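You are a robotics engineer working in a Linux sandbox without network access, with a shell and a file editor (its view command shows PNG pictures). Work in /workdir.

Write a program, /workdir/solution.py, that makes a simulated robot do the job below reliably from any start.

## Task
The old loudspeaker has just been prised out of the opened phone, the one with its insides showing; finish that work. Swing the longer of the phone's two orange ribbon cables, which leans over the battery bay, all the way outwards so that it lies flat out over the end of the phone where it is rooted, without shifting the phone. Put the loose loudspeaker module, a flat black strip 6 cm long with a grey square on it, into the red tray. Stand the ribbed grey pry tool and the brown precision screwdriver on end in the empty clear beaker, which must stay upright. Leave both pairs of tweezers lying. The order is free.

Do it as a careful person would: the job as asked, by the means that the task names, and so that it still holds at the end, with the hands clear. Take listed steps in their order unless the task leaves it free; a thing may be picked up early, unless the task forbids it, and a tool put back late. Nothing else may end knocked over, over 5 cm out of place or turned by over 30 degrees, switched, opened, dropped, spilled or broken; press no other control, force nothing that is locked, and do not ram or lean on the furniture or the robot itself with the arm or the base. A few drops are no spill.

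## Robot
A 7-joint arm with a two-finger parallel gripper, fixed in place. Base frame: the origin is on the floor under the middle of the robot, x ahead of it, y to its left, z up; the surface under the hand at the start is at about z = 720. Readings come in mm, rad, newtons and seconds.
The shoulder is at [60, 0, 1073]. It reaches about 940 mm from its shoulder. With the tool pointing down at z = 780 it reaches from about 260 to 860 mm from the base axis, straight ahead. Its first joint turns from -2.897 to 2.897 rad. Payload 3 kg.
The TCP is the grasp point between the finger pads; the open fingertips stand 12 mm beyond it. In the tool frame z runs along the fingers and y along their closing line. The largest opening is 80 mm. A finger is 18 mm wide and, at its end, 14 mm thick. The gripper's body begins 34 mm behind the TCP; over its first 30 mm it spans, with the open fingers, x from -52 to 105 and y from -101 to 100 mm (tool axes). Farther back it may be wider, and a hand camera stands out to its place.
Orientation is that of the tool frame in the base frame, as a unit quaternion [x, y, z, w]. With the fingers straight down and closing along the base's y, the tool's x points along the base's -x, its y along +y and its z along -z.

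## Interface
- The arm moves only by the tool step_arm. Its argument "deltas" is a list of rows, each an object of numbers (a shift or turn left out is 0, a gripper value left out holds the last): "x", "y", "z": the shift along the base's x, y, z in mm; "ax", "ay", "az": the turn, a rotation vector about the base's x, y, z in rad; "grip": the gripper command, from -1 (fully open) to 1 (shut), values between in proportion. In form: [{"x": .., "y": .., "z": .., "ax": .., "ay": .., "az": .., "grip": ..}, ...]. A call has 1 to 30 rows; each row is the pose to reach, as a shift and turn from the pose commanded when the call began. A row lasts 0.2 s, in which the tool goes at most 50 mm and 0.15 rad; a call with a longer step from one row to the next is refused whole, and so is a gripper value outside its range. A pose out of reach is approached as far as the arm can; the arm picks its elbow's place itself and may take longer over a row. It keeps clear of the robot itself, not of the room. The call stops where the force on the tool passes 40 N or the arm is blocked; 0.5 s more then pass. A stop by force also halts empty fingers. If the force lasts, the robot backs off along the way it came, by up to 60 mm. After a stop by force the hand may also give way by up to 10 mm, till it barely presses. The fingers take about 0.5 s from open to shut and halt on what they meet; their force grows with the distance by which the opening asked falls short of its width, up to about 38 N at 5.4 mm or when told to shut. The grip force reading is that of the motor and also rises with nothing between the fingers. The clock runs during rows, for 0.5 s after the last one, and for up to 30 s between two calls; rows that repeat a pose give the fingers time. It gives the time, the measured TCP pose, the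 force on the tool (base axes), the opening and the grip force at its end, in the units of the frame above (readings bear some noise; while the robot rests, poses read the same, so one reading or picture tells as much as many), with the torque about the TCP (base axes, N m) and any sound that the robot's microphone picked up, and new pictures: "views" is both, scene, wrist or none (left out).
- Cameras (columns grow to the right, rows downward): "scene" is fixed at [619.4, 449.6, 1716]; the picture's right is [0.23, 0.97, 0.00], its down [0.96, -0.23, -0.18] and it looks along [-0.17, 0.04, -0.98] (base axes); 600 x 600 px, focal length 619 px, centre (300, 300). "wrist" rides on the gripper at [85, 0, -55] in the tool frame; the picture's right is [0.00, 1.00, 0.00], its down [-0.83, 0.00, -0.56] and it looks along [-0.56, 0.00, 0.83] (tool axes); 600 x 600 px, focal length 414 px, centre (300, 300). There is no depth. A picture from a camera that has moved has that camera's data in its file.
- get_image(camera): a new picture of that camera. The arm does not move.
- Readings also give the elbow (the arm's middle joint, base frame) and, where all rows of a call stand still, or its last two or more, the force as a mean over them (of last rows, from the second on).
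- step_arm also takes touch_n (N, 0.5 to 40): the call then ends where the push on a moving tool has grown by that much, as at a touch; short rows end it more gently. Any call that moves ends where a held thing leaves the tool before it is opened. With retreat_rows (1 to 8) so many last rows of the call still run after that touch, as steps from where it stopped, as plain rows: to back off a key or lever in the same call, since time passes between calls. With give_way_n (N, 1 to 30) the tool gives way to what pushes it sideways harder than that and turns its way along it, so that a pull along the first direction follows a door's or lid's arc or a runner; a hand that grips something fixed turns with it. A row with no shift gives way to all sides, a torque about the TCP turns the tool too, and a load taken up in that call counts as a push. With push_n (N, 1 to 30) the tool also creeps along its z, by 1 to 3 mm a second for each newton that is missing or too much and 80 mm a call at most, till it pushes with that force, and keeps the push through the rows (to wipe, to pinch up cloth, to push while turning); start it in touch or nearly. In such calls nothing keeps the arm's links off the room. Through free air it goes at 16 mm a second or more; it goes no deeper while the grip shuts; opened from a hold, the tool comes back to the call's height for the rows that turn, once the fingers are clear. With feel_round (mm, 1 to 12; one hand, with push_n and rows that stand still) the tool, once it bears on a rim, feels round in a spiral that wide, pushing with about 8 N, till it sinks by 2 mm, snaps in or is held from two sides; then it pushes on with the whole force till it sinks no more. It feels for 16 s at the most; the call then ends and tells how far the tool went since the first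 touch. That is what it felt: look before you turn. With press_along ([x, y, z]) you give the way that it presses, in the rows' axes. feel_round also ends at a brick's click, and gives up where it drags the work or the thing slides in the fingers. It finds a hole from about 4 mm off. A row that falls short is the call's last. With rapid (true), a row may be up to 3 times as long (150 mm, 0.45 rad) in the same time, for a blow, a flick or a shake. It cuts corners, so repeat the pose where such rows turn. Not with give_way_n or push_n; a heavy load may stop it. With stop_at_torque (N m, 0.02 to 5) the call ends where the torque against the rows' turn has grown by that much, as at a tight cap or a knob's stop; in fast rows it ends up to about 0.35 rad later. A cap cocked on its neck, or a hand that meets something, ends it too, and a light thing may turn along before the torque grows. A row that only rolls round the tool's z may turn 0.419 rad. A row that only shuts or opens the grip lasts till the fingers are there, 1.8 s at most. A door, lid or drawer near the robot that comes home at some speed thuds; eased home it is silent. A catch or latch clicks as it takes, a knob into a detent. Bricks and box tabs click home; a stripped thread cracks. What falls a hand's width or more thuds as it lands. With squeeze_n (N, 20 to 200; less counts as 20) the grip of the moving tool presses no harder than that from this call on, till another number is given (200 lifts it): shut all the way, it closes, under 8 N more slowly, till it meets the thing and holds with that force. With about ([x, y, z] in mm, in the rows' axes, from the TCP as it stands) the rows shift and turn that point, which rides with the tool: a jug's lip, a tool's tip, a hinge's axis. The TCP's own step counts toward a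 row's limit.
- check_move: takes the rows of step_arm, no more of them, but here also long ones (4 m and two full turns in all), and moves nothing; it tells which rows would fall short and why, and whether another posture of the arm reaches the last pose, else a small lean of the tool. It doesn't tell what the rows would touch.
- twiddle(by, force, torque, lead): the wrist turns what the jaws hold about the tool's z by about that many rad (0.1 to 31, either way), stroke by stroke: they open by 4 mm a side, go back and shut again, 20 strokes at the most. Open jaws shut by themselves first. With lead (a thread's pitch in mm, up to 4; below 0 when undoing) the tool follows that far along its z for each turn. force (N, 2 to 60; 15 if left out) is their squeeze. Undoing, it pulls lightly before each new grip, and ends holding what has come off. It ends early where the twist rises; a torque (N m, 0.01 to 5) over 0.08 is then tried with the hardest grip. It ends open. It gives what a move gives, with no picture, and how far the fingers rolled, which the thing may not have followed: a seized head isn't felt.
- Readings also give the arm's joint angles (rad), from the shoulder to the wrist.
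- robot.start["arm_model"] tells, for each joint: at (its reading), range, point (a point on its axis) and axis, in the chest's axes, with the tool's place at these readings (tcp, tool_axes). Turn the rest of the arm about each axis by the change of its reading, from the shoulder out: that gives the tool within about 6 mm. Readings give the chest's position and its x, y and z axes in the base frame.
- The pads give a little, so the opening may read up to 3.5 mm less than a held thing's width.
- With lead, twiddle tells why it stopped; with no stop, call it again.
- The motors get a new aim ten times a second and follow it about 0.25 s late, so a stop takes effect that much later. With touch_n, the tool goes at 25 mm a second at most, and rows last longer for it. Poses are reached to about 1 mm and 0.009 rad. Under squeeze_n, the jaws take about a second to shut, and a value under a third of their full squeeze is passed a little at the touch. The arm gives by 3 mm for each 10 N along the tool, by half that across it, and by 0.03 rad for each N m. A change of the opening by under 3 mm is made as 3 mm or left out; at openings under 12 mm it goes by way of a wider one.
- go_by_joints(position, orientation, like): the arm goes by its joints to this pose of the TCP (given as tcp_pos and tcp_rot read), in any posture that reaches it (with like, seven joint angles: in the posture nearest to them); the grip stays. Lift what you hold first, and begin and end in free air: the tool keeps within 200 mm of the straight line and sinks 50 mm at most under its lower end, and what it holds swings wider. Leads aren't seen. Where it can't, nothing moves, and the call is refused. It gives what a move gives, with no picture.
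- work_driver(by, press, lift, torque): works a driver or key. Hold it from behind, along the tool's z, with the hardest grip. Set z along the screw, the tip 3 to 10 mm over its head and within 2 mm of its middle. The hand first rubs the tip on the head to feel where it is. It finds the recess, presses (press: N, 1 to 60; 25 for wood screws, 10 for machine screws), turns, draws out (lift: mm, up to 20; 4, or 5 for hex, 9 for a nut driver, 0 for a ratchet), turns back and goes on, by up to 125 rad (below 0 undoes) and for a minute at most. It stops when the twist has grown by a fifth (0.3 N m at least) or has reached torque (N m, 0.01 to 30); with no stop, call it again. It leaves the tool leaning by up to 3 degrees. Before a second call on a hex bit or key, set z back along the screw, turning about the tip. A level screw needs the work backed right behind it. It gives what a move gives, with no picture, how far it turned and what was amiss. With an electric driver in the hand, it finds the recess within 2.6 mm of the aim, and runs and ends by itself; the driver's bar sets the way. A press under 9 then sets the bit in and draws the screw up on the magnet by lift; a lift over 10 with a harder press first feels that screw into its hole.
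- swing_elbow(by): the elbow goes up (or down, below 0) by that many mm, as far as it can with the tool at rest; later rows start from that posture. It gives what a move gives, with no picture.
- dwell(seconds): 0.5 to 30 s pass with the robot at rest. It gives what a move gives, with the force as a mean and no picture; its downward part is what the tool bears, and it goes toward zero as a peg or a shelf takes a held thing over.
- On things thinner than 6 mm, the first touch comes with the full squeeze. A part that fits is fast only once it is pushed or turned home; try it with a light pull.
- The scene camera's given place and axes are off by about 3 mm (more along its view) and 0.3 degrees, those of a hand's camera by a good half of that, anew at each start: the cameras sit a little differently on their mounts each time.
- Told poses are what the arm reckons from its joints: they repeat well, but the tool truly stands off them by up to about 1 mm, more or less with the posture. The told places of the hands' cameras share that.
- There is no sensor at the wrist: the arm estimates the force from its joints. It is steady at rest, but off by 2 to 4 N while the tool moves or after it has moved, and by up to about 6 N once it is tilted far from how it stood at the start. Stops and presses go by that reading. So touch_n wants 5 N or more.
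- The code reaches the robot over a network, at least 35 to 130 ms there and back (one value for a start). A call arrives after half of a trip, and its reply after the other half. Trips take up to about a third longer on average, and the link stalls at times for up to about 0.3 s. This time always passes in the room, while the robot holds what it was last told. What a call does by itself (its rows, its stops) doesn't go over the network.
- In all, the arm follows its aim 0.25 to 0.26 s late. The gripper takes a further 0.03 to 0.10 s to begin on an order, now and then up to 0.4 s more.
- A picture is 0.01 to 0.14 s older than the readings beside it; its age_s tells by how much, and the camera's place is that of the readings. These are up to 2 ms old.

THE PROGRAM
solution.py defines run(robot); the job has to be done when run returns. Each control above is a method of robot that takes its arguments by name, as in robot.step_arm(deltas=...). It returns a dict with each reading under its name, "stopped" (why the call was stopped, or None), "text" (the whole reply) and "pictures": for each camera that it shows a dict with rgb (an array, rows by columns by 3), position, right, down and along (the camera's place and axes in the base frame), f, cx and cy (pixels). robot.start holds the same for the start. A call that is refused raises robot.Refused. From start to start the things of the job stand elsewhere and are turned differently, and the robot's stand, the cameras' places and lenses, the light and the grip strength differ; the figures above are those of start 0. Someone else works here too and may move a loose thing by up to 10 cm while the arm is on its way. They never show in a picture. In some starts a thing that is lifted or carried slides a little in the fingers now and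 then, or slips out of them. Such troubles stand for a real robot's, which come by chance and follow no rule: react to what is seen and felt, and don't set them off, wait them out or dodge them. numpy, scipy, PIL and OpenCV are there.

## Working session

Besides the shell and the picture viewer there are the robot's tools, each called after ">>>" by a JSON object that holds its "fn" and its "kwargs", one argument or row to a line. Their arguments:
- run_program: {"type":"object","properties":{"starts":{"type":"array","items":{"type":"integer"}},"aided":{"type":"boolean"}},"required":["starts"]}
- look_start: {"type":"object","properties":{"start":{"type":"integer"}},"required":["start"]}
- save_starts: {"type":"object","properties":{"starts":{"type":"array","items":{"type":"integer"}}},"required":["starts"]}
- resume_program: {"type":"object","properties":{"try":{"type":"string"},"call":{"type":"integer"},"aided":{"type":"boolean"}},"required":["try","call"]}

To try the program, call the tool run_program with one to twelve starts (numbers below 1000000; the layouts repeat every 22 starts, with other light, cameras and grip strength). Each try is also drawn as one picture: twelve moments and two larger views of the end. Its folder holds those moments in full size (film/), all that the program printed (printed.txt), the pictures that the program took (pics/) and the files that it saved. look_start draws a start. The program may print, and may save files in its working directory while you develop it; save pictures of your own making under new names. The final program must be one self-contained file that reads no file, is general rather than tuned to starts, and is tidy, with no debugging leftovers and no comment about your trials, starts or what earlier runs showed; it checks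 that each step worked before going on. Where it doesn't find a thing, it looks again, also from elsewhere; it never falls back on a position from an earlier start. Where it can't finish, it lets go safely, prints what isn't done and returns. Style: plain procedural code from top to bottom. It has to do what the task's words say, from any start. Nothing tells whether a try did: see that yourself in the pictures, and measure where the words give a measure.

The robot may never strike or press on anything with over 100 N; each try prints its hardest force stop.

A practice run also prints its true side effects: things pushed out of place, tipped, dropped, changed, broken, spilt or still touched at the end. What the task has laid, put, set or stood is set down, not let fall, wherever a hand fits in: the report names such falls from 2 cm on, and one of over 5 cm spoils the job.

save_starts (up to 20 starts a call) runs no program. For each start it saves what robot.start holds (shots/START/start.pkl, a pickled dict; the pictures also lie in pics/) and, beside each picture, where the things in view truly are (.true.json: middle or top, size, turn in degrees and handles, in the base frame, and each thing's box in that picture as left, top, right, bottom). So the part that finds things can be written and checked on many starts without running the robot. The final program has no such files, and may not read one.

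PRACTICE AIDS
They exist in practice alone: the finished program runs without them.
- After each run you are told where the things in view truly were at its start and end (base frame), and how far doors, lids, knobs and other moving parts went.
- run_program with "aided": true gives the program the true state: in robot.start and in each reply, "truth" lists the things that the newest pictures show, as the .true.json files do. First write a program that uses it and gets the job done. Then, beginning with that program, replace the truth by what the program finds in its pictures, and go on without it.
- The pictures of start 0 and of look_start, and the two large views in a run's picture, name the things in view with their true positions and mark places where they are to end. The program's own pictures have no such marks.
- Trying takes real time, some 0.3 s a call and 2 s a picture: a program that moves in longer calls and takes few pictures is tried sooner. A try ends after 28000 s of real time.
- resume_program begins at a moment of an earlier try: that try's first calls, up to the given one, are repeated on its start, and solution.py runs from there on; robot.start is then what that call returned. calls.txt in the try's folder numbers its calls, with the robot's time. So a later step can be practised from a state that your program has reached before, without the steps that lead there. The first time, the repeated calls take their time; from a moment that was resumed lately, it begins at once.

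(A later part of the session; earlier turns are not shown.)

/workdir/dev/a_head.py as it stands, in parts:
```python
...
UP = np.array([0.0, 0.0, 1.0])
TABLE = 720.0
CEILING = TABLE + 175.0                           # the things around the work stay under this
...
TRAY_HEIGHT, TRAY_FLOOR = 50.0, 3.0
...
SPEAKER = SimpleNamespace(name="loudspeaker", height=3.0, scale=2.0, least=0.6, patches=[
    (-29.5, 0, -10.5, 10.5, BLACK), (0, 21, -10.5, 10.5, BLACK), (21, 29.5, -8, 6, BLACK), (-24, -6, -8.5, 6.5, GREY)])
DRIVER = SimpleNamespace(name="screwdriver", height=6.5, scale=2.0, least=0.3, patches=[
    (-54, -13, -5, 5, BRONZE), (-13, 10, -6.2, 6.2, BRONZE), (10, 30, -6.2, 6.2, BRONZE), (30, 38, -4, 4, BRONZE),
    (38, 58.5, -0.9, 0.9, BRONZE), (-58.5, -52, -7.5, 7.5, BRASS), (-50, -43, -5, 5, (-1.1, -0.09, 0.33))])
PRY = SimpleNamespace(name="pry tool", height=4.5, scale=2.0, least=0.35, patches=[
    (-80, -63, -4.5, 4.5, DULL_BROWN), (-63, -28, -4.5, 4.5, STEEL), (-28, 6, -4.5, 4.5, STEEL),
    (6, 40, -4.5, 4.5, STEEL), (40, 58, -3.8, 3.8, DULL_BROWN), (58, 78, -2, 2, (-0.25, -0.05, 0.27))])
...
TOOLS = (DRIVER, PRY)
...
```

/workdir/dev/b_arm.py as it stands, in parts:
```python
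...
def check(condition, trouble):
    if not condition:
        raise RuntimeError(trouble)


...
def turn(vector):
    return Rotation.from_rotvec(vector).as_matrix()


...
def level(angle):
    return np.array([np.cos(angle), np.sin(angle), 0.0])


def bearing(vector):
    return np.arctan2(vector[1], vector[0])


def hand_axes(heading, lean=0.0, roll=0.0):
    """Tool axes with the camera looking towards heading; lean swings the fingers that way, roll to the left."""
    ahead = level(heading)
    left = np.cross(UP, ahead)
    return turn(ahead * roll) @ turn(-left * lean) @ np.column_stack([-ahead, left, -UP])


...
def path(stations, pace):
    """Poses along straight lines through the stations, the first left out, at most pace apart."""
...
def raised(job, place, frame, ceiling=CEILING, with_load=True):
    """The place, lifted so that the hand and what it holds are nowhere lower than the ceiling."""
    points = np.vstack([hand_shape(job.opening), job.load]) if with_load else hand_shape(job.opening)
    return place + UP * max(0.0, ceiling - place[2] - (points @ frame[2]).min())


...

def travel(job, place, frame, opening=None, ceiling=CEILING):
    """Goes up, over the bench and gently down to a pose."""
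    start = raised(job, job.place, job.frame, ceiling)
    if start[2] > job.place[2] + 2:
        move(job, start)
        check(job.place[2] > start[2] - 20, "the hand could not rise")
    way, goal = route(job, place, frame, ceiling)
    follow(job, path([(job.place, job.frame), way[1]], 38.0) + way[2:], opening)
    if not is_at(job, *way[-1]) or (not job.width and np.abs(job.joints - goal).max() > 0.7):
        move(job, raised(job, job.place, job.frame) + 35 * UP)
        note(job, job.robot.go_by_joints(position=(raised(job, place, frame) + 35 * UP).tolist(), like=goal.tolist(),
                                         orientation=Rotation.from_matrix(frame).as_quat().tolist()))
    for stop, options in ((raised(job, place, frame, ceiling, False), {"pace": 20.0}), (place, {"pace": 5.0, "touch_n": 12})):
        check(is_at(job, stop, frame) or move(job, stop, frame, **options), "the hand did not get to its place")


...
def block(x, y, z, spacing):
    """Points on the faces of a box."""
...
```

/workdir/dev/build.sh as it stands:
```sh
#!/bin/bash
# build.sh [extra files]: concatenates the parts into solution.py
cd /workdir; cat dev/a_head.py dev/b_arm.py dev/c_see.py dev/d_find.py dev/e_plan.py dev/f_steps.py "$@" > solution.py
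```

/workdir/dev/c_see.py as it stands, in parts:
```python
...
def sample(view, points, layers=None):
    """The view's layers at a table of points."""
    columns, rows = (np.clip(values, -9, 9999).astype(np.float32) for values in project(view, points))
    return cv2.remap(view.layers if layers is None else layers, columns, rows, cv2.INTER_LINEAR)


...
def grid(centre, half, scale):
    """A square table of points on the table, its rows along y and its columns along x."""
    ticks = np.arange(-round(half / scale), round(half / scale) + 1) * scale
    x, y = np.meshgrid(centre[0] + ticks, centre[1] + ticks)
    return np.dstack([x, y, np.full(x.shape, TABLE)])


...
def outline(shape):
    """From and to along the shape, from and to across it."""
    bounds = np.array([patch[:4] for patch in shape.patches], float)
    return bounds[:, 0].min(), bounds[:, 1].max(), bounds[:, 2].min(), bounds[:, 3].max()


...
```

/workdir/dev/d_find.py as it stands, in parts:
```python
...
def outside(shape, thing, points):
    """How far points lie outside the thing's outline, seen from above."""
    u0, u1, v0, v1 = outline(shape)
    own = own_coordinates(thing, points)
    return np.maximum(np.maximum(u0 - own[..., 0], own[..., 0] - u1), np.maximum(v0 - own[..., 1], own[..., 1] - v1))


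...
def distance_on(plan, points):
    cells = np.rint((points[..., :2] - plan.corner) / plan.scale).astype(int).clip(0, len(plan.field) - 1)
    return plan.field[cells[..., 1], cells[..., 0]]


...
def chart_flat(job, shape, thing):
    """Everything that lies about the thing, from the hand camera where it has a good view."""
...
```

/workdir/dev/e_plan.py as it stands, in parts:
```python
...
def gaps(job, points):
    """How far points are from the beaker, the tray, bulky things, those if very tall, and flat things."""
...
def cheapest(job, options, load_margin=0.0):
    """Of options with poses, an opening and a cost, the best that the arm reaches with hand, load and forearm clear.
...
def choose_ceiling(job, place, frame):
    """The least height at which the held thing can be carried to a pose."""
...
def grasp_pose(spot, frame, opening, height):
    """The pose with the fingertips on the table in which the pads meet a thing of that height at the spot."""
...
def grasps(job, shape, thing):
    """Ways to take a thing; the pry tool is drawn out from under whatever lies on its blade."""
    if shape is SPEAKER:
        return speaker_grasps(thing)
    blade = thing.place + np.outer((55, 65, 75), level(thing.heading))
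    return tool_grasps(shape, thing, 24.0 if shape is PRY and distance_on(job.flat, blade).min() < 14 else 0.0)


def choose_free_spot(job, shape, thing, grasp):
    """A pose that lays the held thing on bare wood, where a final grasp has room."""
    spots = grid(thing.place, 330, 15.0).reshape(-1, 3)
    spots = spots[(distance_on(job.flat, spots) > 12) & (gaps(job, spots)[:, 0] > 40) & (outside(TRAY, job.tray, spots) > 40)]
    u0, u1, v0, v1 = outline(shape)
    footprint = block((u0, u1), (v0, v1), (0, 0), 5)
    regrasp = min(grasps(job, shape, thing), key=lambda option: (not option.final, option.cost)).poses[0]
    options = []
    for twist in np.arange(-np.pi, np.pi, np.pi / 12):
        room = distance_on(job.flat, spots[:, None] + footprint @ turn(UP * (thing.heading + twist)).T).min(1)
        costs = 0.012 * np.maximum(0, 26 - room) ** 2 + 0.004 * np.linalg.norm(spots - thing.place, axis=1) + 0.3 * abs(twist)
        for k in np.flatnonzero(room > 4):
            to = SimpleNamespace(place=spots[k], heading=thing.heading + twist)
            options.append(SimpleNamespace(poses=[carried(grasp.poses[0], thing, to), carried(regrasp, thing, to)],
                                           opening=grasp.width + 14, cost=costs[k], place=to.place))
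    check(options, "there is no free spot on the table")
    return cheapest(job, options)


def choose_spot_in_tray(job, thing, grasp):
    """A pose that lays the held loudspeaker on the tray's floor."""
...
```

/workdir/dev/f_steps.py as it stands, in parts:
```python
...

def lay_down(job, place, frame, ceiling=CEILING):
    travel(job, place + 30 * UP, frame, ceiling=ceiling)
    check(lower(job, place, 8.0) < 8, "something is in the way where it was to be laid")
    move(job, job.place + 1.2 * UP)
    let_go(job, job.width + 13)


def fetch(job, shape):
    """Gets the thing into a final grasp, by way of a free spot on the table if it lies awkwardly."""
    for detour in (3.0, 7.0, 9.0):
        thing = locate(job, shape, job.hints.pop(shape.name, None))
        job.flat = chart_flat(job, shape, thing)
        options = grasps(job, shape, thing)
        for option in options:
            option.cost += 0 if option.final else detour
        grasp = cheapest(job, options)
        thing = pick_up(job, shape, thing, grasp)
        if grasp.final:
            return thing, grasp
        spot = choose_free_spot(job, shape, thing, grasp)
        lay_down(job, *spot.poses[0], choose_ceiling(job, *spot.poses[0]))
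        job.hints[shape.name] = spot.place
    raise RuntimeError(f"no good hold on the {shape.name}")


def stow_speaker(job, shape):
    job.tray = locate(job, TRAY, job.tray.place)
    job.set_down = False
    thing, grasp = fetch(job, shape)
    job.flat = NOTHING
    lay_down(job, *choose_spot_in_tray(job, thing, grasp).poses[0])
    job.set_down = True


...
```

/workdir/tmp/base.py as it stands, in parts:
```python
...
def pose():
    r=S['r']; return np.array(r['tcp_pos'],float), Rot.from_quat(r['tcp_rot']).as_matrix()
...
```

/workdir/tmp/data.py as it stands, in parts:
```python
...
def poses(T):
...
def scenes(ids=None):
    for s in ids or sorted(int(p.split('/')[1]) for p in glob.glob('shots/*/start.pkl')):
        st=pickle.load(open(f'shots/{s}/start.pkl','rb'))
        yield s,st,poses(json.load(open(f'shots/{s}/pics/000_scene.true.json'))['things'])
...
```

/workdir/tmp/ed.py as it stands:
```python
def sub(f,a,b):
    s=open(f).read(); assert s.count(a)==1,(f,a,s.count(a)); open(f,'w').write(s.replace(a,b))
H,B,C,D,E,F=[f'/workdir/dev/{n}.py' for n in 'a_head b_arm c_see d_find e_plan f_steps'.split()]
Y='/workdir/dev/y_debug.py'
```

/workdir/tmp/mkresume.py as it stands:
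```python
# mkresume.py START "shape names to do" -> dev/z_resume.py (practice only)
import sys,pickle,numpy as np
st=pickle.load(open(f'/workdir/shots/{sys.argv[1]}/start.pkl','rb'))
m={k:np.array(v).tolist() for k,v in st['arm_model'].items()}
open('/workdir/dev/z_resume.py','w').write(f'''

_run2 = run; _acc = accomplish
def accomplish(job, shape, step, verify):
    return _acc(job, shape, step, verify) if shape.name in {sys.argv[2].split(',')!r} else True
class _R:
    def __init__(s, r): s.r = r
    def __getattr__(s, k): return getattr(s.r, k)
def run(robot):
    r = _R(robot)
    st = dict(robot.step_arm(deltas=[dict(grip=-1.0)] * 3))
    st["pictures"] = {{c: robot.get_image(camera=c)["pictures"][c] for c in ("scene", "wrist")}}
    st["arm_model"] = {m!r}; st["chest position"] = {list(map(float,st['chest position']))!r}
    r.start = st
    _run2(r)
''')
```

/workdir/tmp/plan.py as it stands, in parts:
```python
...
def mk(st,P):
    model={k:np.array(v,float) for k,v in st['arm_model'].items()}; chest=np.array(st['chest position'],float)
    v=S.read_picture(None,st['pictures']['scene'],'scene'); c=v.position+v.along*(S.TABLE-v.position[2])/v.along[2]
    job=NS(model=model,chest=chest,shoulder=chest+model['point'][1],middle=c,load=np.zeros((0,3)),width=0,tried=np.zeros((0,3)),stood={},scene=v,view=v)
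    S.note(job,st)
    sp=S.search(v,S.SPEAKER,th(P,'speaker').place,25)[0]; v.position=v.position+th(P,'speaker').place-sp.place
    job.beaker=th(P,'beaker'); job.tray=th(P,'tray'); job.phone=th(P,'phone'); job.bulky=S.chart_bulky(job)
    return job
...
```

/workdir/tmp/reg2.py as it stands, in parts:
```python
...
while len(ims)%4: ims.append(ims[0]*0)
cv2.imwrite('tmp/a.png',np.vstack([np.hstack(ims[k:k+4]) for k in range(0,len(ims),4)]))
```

>>> {"fn": "resume_program", "kwargs": {
  "try": "011_start9",
  "call": 34,
  "aided": true
}}

```text
start 9: the program ran to its end; ended at 227 s after 52 calls; force stops 0; side effects: none; picture: runs/016_start9/film.png
truly, at the start (base frame, mm): wide orange flat cable middle [545.0, 91.0, 734.0], turned to 158.0 degrees (shut 0.0, open 180.0); old loudspeaker module middle [663.0, 45.0, 722.0], turned -135.0 degrees; red job tray middle [702.0, -323.0, 745.0], turned -117.0 degrees; ribbed pry tool middle [697.0, 272.0, 724.0], turned 126.0 degrees; clear water beaker middle [769.0, 60.0, 778.0], turned -24.0 degrees; precision screwdriver middle [694.0, 216.0, 726.0], turned -82.0 degrees; wide cable plug middle [585.0, 127.0, 764.0], turned to -11.0 degrees (shut -25.0, open 1.0)
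truly, at the end (base frame, mm): old loudspeaker module middle [699.0, -324.0, 726.0], turned 123.0 degrees; red job tray middle [702.0, -324.0, 745.0], turned -117.0 degrees; ribbed pry tool middle [697.0, 272.0, 724.0], turned 126.0 degrees; clear water beaker middle [769.0, 60.0, 778.0], turned -24.0 degrees; precision screwdriver middle [694.0, 216.0, 726.0], turned -82.0 degrees; swivel cap middle [703.0, 158.0, 728.0], turned to 0.0 degrees (shut 0.0, open 360.0); white pry card middle [730.0, 137.0, 720.0], turned -135.0 degrees; blue flux box middle [817.0, 165.0, 750.0], turned -91.0 degrees; opened phone middle [551.0, 132.0, 724.0], turned -137.0 degrees; sim eject pin middle [723.0, 204.0, 720.0], turned -135.0 degrees; solder paste box middle [807.0, 202.0, 738.0], turned -160.0 degrees; fine tweezer leaf middle [638.0, 235.0, 724.0], turned to 8.2 degrees (shut 0.0, open 8.0); fine tweezers middle [649.0, 235.0, 724.0], turned -44.0 degrees; perforated tweezer leaf middle [670.0, 259.0, 726.0], turned to 1.7 degrees (shut 0.0, open 2.0); navy tin lid middle [800.0, 236.0, 736.0], turned -135.0 degrees; old phone battery middle [489.0, -17.0, 722.0], turned 179.0 degrees
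truly, parts that move: wide orange flat cable turns from 0 (shut) to 180 (open) degrees: 158 at the start, -0 to 158 on the way, -0 at the end; wide cable plug turns from -25 (shut) to 1 (open) degrees: -11 at the start, -25 to 1 on the way, 1 at the end; ports drawer slides from 0 (shut) to 105 (open) mm: 0 at the start, 0 to 0 on the way, 0 at the end; old phone battery pull tab turns from -9 (shut) to 180 (open) degrees: -9 at the start, -9 to -9 on the way, -9 at the end; old phone battery lead turns from -10 (shut) to 170 (open) degrees: -0.1 at the start, -0.1 to -0.1 on the way, -0.1 at the end; brackets drawer slides from 0 (shut) to 105 (open) mm: 0 at the start, 0 to 0 on the way, 0 at the end; cameras drawer slides from 0 (shut) to 105 (open) mm: 0 at the start, 0 to 0 on the way, 0 at the end; wide cable middle turns from -25 (shut) to 1 (open) degrees: -7.1 at the start, -25 to -3.7 on the way, -3.7 at the end
check_tool: the screwdriver does not stand in the beaker
check_tool: the pry tool does not stand in the beaker
All done.
```

```bash
cd /workdir
cat > tmp/room.py <<'E'
from plan import *
import pickle
from itertools import product
def cases(job,P,rng):
    bare=S.chart_flat(job,S.SPEAKER,NS(place=job.beaker.place+[0,0,0],heading=0))
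    for k,shape,where in [('speaker',S.SPEAKER,'b')]*2+[('speaker',S.SPEAKER,'t'),('speaker',S.SPEAKER,'o')]+[('driver',S.DRIVER,'b')]*3+[('pry',S.PRY,'b')]*3:
        for _ in range(500):
            a=S.bearing(job.phone.place-job.beaker.place)+rng.uniform(-1.8,1.8)
            p=job.beaker.place+rng.uniform(45,160)*S.level(a) if where=='b' else job.tray.place+[*rng.uniform(-200,200,2),3*(where=='t')]
            t=NS(place=p,heading=rng.uniform(0,6.28))
            u0,u1,v0,v1=S.outline(shape); body=t.place+S.block((u0,u1),(v0,v1),(0,0),5)@S.turn(S.UP*t.heading).T
            job.flat=S.NOTHING; g=S.gaps(job,body).min(0); o=S.outside(S.TRAY,job.tray,body)
            if where=='t':
                if o.max()>-8: continue
            elif g[0]<-1 or g[2]<0 or o.min()<0 or S.distance_on(bare,body).min()<0: continue
            if where=='o' and (o.min()>70 or np.linalg.norm(p-job.phone.place)>np.linalg.norm(job.tray.place-job.phone.place)): continue
            yield k+where,shape,t,g; break
def skewed(shape,thing):
    out=[]
    holds={'screwdriver':(-46,-39,-30,-10,5,18,28),'pry tool':(-72,-54,-34,-14,3,20,34),'loudspeaker':(0,-12,12,-24)}[shape.name]
    for side,skew,lean,roll in product((0,np.pi),(0,-.3,.3,-.55,.55),np.arange(-0.87,0.6,0.174),(0,-.14,.14) if shape is not S.SPEAKER else (0,-.06,.06)):
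        opening=shape.width+(9 if shape is not S.SPEAKER else 14)+25*abs(skew)
        fr=S.hand_axes(thing.heading+side+skew,lean,roll); place=S.grasp_pose(thing.place,fr,opening,shape.middle)[0]
        out+=[NS(poses=[(place+h*S.level(thing.heading),fr)],opening=opening,width=shape.width,cost=abs(lean)+4*abs(skew)+8*abs(roll),final=False) for h in holds]
    return out
def best(job,o):
    job.tried=np.zeros((0,3))
    for x in o: x.cost+=0 if x.final else 3
    try: return S.cheapest(job,o).total
    except RuntimeError: return 99
if __name__=='__main__':
  rng=np.random.default_rng(1); tot={}
  for s,st,P in scenes(eval(sys.argv[1])):
    job=mk(st,P); out=[]; job.attempt=0
    for k,shape,t,g in cases(job,P,rng):
        job.flat=S.chart_flat(job,shape,t)
        a=best(job,S.grasps(job,shape,t)); b=a if a<8 else min(a,best(job,skewed(shape,t)))
        tot.setdefault(k,[]).append((a,b))
        if b>15: out.append('%s[%.0f %.0f r%.0f]'%(k,g[0],g[1],np.linalg.norm((t.place-job.shoulder)[:2])))
    print(s,' '.join(out),flush=True)
  for k,c in tot.items(): print(k,len(c),(np.array(c)>15).sum(0),(np.array(c)>10).sum(0))
E
dev/build.sh && time python3 tmp/room.py "range(22)"
```

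```text
0 pryb[34 219 r850] pryb[4 69 r761]
1 speakerb[36 34 r687] speakerb[11 87 r643] speakero[48 12 r671] pryb[14 2 r686]
2 speakerb[13 75 r747]
3 speakerb[65 0 r734] speakerb[40 212 r848] driverb[28 68 r767]
4 
5 speakero[34 25 r648]
6 speakerb[73 19 r737] speakero[67 4 r750] driverb[25 58 r795]
7 
8 pryb[6 168 r773]
9 
10 
11 speakerb[13 19 r739] speakert[219 3 r740] driverb[8 151 r811] pryb[13 47 r736] pryb[10 12 r750]
12 speakerb[-1 187 r751] speakerb[27 174 r744] speakero[51 15 r709] driverb[12 180 r792] driverb[17 63 r729] driverb[25 172 r776]
13 pryb[16 4 r657]
14 speakerb[29 183 r822] speakerb[10 120 r749] speakero[253 13 r451] driverb[63 216 r838] driverb[11 21 r704] pryb[35 9 r677] pryb[16 124 r786]
15 
16 speakerb[22 176 r821] driverb[28 157 r822]
17 
18 
19 
20 speakerb[41 384 r814] speakert[518 21 r877]
21 driverb[14 174 r893] driverb[43 202 r932] pryb[31 176 r892]
speakerb 44 [17 13] [19 15]
speakert 22 [3 2] [6 5]
speakero 22 [6 5] [8 6]
driverb 66 [15 11] [16 13]
pryb 66 [26 10] [30 15]
real	5m19.514s
user	5m16.090s
sys	0m5.458s
```

```bash
cd /workdir && python3 - <<'E'
import sys; sys.path.insert(0,'/workdir/tmp')
from ed import *
sub(E,'''def choose_free_spot(job, shape, thing, grasp):''','''def choose_drag(job, shape, thing):
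    """Poses in which the shut fingers bear on the thing and draw it to where there is more room.

    A round tool is drawn lengthwise, and an edge of the fingertips has to cross it.
    """
    footprint = thing.place + block(*np.reshape(outline(shape), (2, 2)), (0, 0), 4) @ turn(UP * thing.heading).T
    shifts = []
    for angle in np.arange(0, 2 * np.pi, np.pi if shape in TOOLS else np.pi / 6):
        steps = np.outer(np.arange(15, 106, 15), level(thing.heading + angle))
        clear = np.cumprod((gaps(job, footprint + steps[:, None]).min(1) > (0, 0, -10, -99, -8)).all(1))
        shifts += [step for step in steps[clear > 0][1::2]]
    options = []
    for shift in shifts:
        end = thing.place + shift
        cost = (0.06 * max(0, 120 - gaps(job, end)[:3].min()) + 0.02 * max(0, np.linalg.norm((end - job.shoulder)[:2]) - 700)
                + 0.3 * max(0, 10 - gaps(job, footprint + shift)[:, 4].min()))
        for skew, lean in product(np.arange(0, 2 * np.pi, np.pi / 12), (0, -0.25, 0.25, -0.5, 0.5, -0.75)):
            if shape is SPEAKER or not lean or abs(np.cos(skew)) > 0.45:
                frame = hand_axes(thing.heading + skew, lean)
                place = grasp_pose(thing.place + 2 * shape.middle * UP, frame, 0.0, 0.0)[0]
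                options += [SimpleNamespace(poses=[(place + hold * level(thing.heading) + share * shift, frame)
                                                   for share in (0, 0.5, 1)], opening=0.0, place=end,
                                            cost=0.3 * cost + abs(lean) + 0.01 * abs(hold)) for hold in shape.presses]
    check(options, f"the {shape.name} is hemmed in")
    return cheapest(job, options)


def choose_free_spot(job, shape, thing, grasp):''')
sub(H,'''
HINGE =''','''SPEAKER.presses, DRIVER.presses, PRY.presses = (0, -15, 12), (-35, 0, 22), (-70, -40, -10, 30)

HINGE =''')
E
cat > tmp/room2.py <<'E'
from room import *
rng=np.random.default_rng(1); tot={}; C=[]
for s,st,P in scenes(eval(sys.argv[1])):
    job=mk(st,P); out=[]; job.attempt=0
    for k,shape,t,g in cases(job,P,rng):
        job.flat=S.chart_flat(job,shape,t)
        if best(job,S.grasps(job,shape,t))<10: continue
        res='fail'; t0=t; t1=time.time()
        for n in (1,2):
            try: d=S.choose_drag(job,shape,t)
            except RuntimeError as e: res=str(e)[-9:]+str(n); break
            t=NS(place=d.place,heading=t.heading)
            if best(job,S.grasps(job,shape,t))<15: res='ok%d'%n; break
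        if res[:2]!='ok' and best(job,S.grasps(job,shape,t0))<15: res='okg'
        tot.setdefault(k,[]).append(res[:2]=='ok')
        out.append('%s:%s'%(k,res)+('[%.0f %.0f %.0f r%.0f]'%(*g[:3],np.linalg.norm((t0.place-job.shoulder)[:2])) if res[:2]!='ok' else ''))
    print(s,' '.join(out),flush=True)
for k,c in tot.items(): print(k,len(c),len(c)-sum(c))
E
dev/build.sh && time python3 tmp/room2.py "range(22)"
```

```text
0 speakerb:fail[13 49 169 r776] driverb:okg pryb: the hand1[34 219 12 r850] pryb:fail[4 69 112 r761] pryb:ok1
1 speakerb: the hand1[36 34 17 r687] speakerb:ok1 speakero:ok2 driverb:ok1 pryb:fail[20 74 55 r637] pryb: the hand1[14 2 13 r686] pryb:ok1
2 speakerb:ok1 pryb:fail[38 179 11 r699]
3 speakerb:fail[65 0 218 r734] speakerb: the hand1[40 212 38 r848] speakero:ok1 driverb: the hand1[28 68 191 r767] pryb:okg pryb:ok1
4 speakerb:ok1 speakero:ok1 pryb:ok1
5 speakero: the hand1[34 25 182 r648] driverb:ok1 pryb:fail[28 36 179 r698]
6 speakerb:fail[19 65 72 r825] speakerb:ok1 speakero:fail[67 4 134 r750] driverb:fail[28 39 102 r765] driverb: the hand1[25 58 83 r795] pryb:ok1
7 speakero:ok1 pryb:ok1
8 speakert:ok1 pryb:ok1 pryb: the hand1[6 168 72 r773]
9 
10 
11 speakerb: the hand1[13 19 80 r739] speakerb: the hand1[41 182 10 r805] speakert:ok1 driverb: the hand1[8 151 32 r811] pryb: the hand1[13 47 38 r736] pryb:hemmed in1[10 12 25 r750]
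Still running in the background as job /tmp/bash_jobs.1000/8993b4afbe68 (pid 5788).
```

```bash
cd /workdir && tail -18 /tmp/bash_jobs.1000/8993b4afbe68/stdout | cut -c1-250; cat > tmp/room3.py <<'E'
from room import *
rng=np.random.default_rng(1); ims=[]
want={(0,'speakerb',13),(0,'pryb',34),(1,'speakerb',36),(1,'pryb',20),(2,'pryb',38),(3,'speakerb',65),(3,'speakerb',40),(3,'driverb',28),(5,'speakero',34),(5,'pryb',28),(6,'driverb',28),(6,'driverb',25)}
for s,st,P in scenes(range(7)):
    job=mk(st,P)
    for k,shape,t,g in cases(job,P,rng):
        if (s,k,round(g[0])) not in want: continue
        pts=S.grid(t.place,250,1.4); im=S.sample(job.scene,pts,st['pictures']['scene']['rgb'])[...,::-1].copy()
        job.flat=S.NOTHING; G=S.gaps(job,pts)
        im[G[...,2]<0]=im[G[...,2]<0]//2+np.uint8([100,0,0]); im[G[...,0]<0.5]=(0,255,0); im[G[...,1]<0.5]=(0,255,255); im[S.outside(shape,t,pts)<0]=(255,0,255)
        c=np.array([178,178]); d=(job.shoulder-t.place)[:2]; cv2.arrowedLine(im,(30,40),tuple((np.array([30,40])+25*d/np.linalg.norm(d)).astype(int)),(0,0,0),2)
        cv2.putText(im,'%d %s'%(s,k),(70,20),0,0.6,(0,0,0),2); ims.append(im)
while len(ims)%4: ims.append(ims[0]*0)
cv2.imwrite('tmp/a.png',np.vstack([np.hstack(ims[k:k+4]) for k in range(0,len(ims),4)]))
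E
python3 tmp/room3.py
```

```text
9 
10 
11 speakerb: the hand1[13 19 80 r739] speakerb: the hand1[41 182 10 r805] speakert:ok1 driverb: the hand1[8 151 32 r811] pryb: the hand1[13 47 38 r736] pryb:hemmed in1[10 12 25 r750]
12 speakerb: the hand1[-1 187 19 r751] speakerb: the hand1[27 174 6 r744] speakert:ok1 speakero: the hand1[51 15 29 r709] driverb: the hand1[12 180 12 r792] driverb: the hand1[17 63 15 r729] driverb: the hand1[25 172 12 r776] pryb: the hand1[4 163 49
13 pryb:ok1
14 speakerb: the hand1[29 183 37 r822] speakerb:ok2 speakero:ok1 driverb: the hand1[63 216 14 r838] driverb: the hand1[11 21 166 r704] pryb:ok2 pryb: the hand1[16 124 84 r786]
15 
16 speakerb: the hand1[22 176 42 r821] driverb: the hand1[28 157 41 r822]
17 pryb:ok1
18 speakerb:ok1 speakert:ok1 pryb:ok1 pryb:ok1
19 driverb:ok1
20 speakerb: the hand1[41 384 28 r814] speakerb:ok1 speakert: the hand1[518 21 164 r877] pryb:ok2 pryb:ok2
21 speakert:ok1 driverb: the hand1[14 174 87 r893] driverb: the hand1[43 202 11 r932] pryb:ok1 pryb: the hand1[31 176 63 r892]
speakerb 19 12
driverb 16 12
pryb 30 14
speakero 8 3
speakert 6 1
```

View /workdir/tmp/a.png

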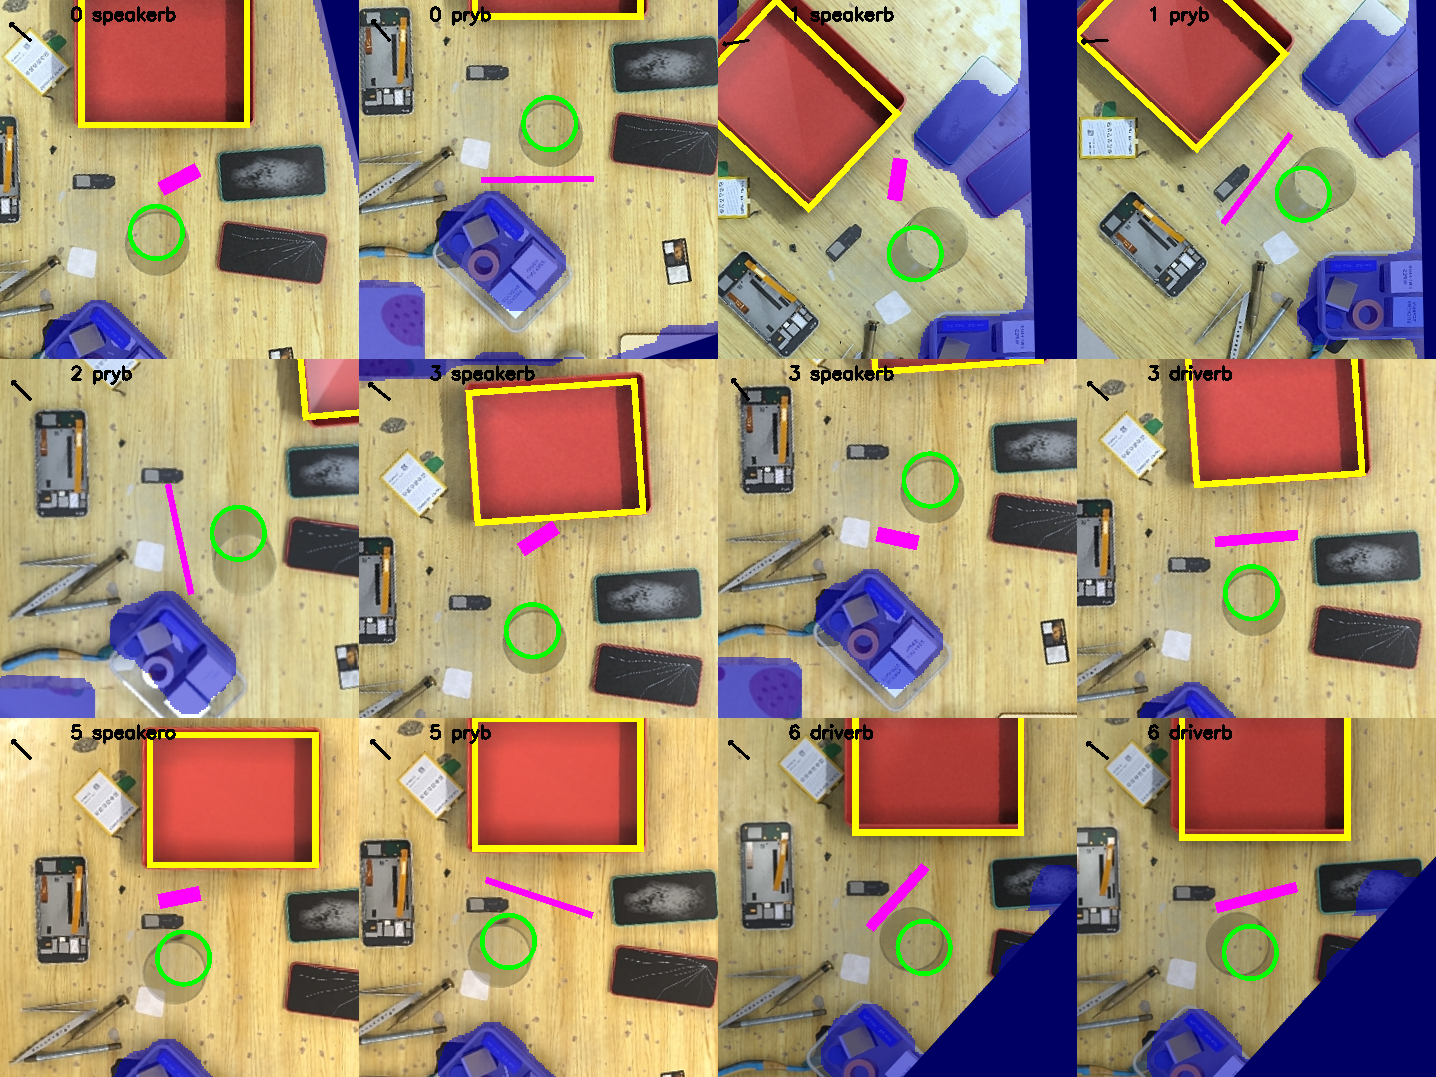

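```bash
cd /workdir && python3 - <<'E'
import sys; sys.path.insert(0,'/workdir/tmp')
from ed import *
sub(B,'''def travel(job, place, frame, opening=None, ceiling=CEILING):
    """Goes up, over the bench and gently down to a pose."""''','''def travel(job, place, frame, opening=None, ceiling=CEILING, clear=CEILING):
    """Goes up, over the bench and down to a pose, gently once the hand is under the height known to be clear."""''')
sub(B,'''    for stop, options in ((raised(job, place, frame, ceiling, False), {"pace": 20.0}), (place, {"pace": 5.0, "touch_n": 12})):
''','''    above = raised(job, place, frame, min(ceiling, clear), with_load=False)
    for stop, options in ((above, {"pace": 20.0}), (place, {"pace": 5.0, "touch_n": 12})):
''')
sub(F,'''def lay_down(job, place, frame, ceiling=CEILING):
    travel(job, place + 30 * UP, frame, ceiling=ceiling)''','''def lay_down(job, place, frame, **heights):
    travel(job, place + 30 * UP, frame, **heights)''')
sub(F,'''lay_down(job, *spot.poses[0], choose_ceiling(job, *spot.poses[0]))''','''lay_down(job, *spot.poses[0], ceiling=choose_ceiling(job, *spot.poses[0]))''')
sub(F,'''choose_spot_in_tray(job, thing, grasp).poses[0])''','''choose_spot_in_tray(job, thing, grasp).poses[0], clear=TABLE + TRAY_HEIGHT + 10)''')
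E
dev/build.sh dev/y_debug.py && python3 -c "import solution" && sed -i 's/ cab\[/ snd[$(grep "  sound" $d\/log.txt | awk '"'"'{printf "%s ", $(NF>7?NF-4:NF)}'"'"' | tr -d "[")] cab[/' tmp/sum.sh && python3 - <<'E'
s=open('/workdir/tmp/sum.sh').read()
import re
a=s.index(' snd['); b=s.index(' cab[')
s=s[:a]+""" snd[$(grep '  sound' $d/log.txt | sed -E 's/.* v[0-9]+ ([0-9.]+).*/\\1/' | tr '\\n' ' ')]"""+s[b:]
open('/workdir/tmp/sum.sh','w').write(s)
E
cat tmp/sum.sh | cut -c1-100
```

```text
#!/bin/bash
# sum.sh RUN : troubles and key numbers per start
cd /workdir/runs
for d in $(ls -d $1_start* | sort -V); do
  echo "== $d t=$(tail -1 $d/log.txt | awk '{print $1}') $(grep -c go_by $d/log.txt)gj low[$(grep ' 
  grep -E "  ! |STOP|Error|DROP" $d/log.txt | grep -v "! check_\|! lower\|! confirm" | sed -E "s/sto
done
```

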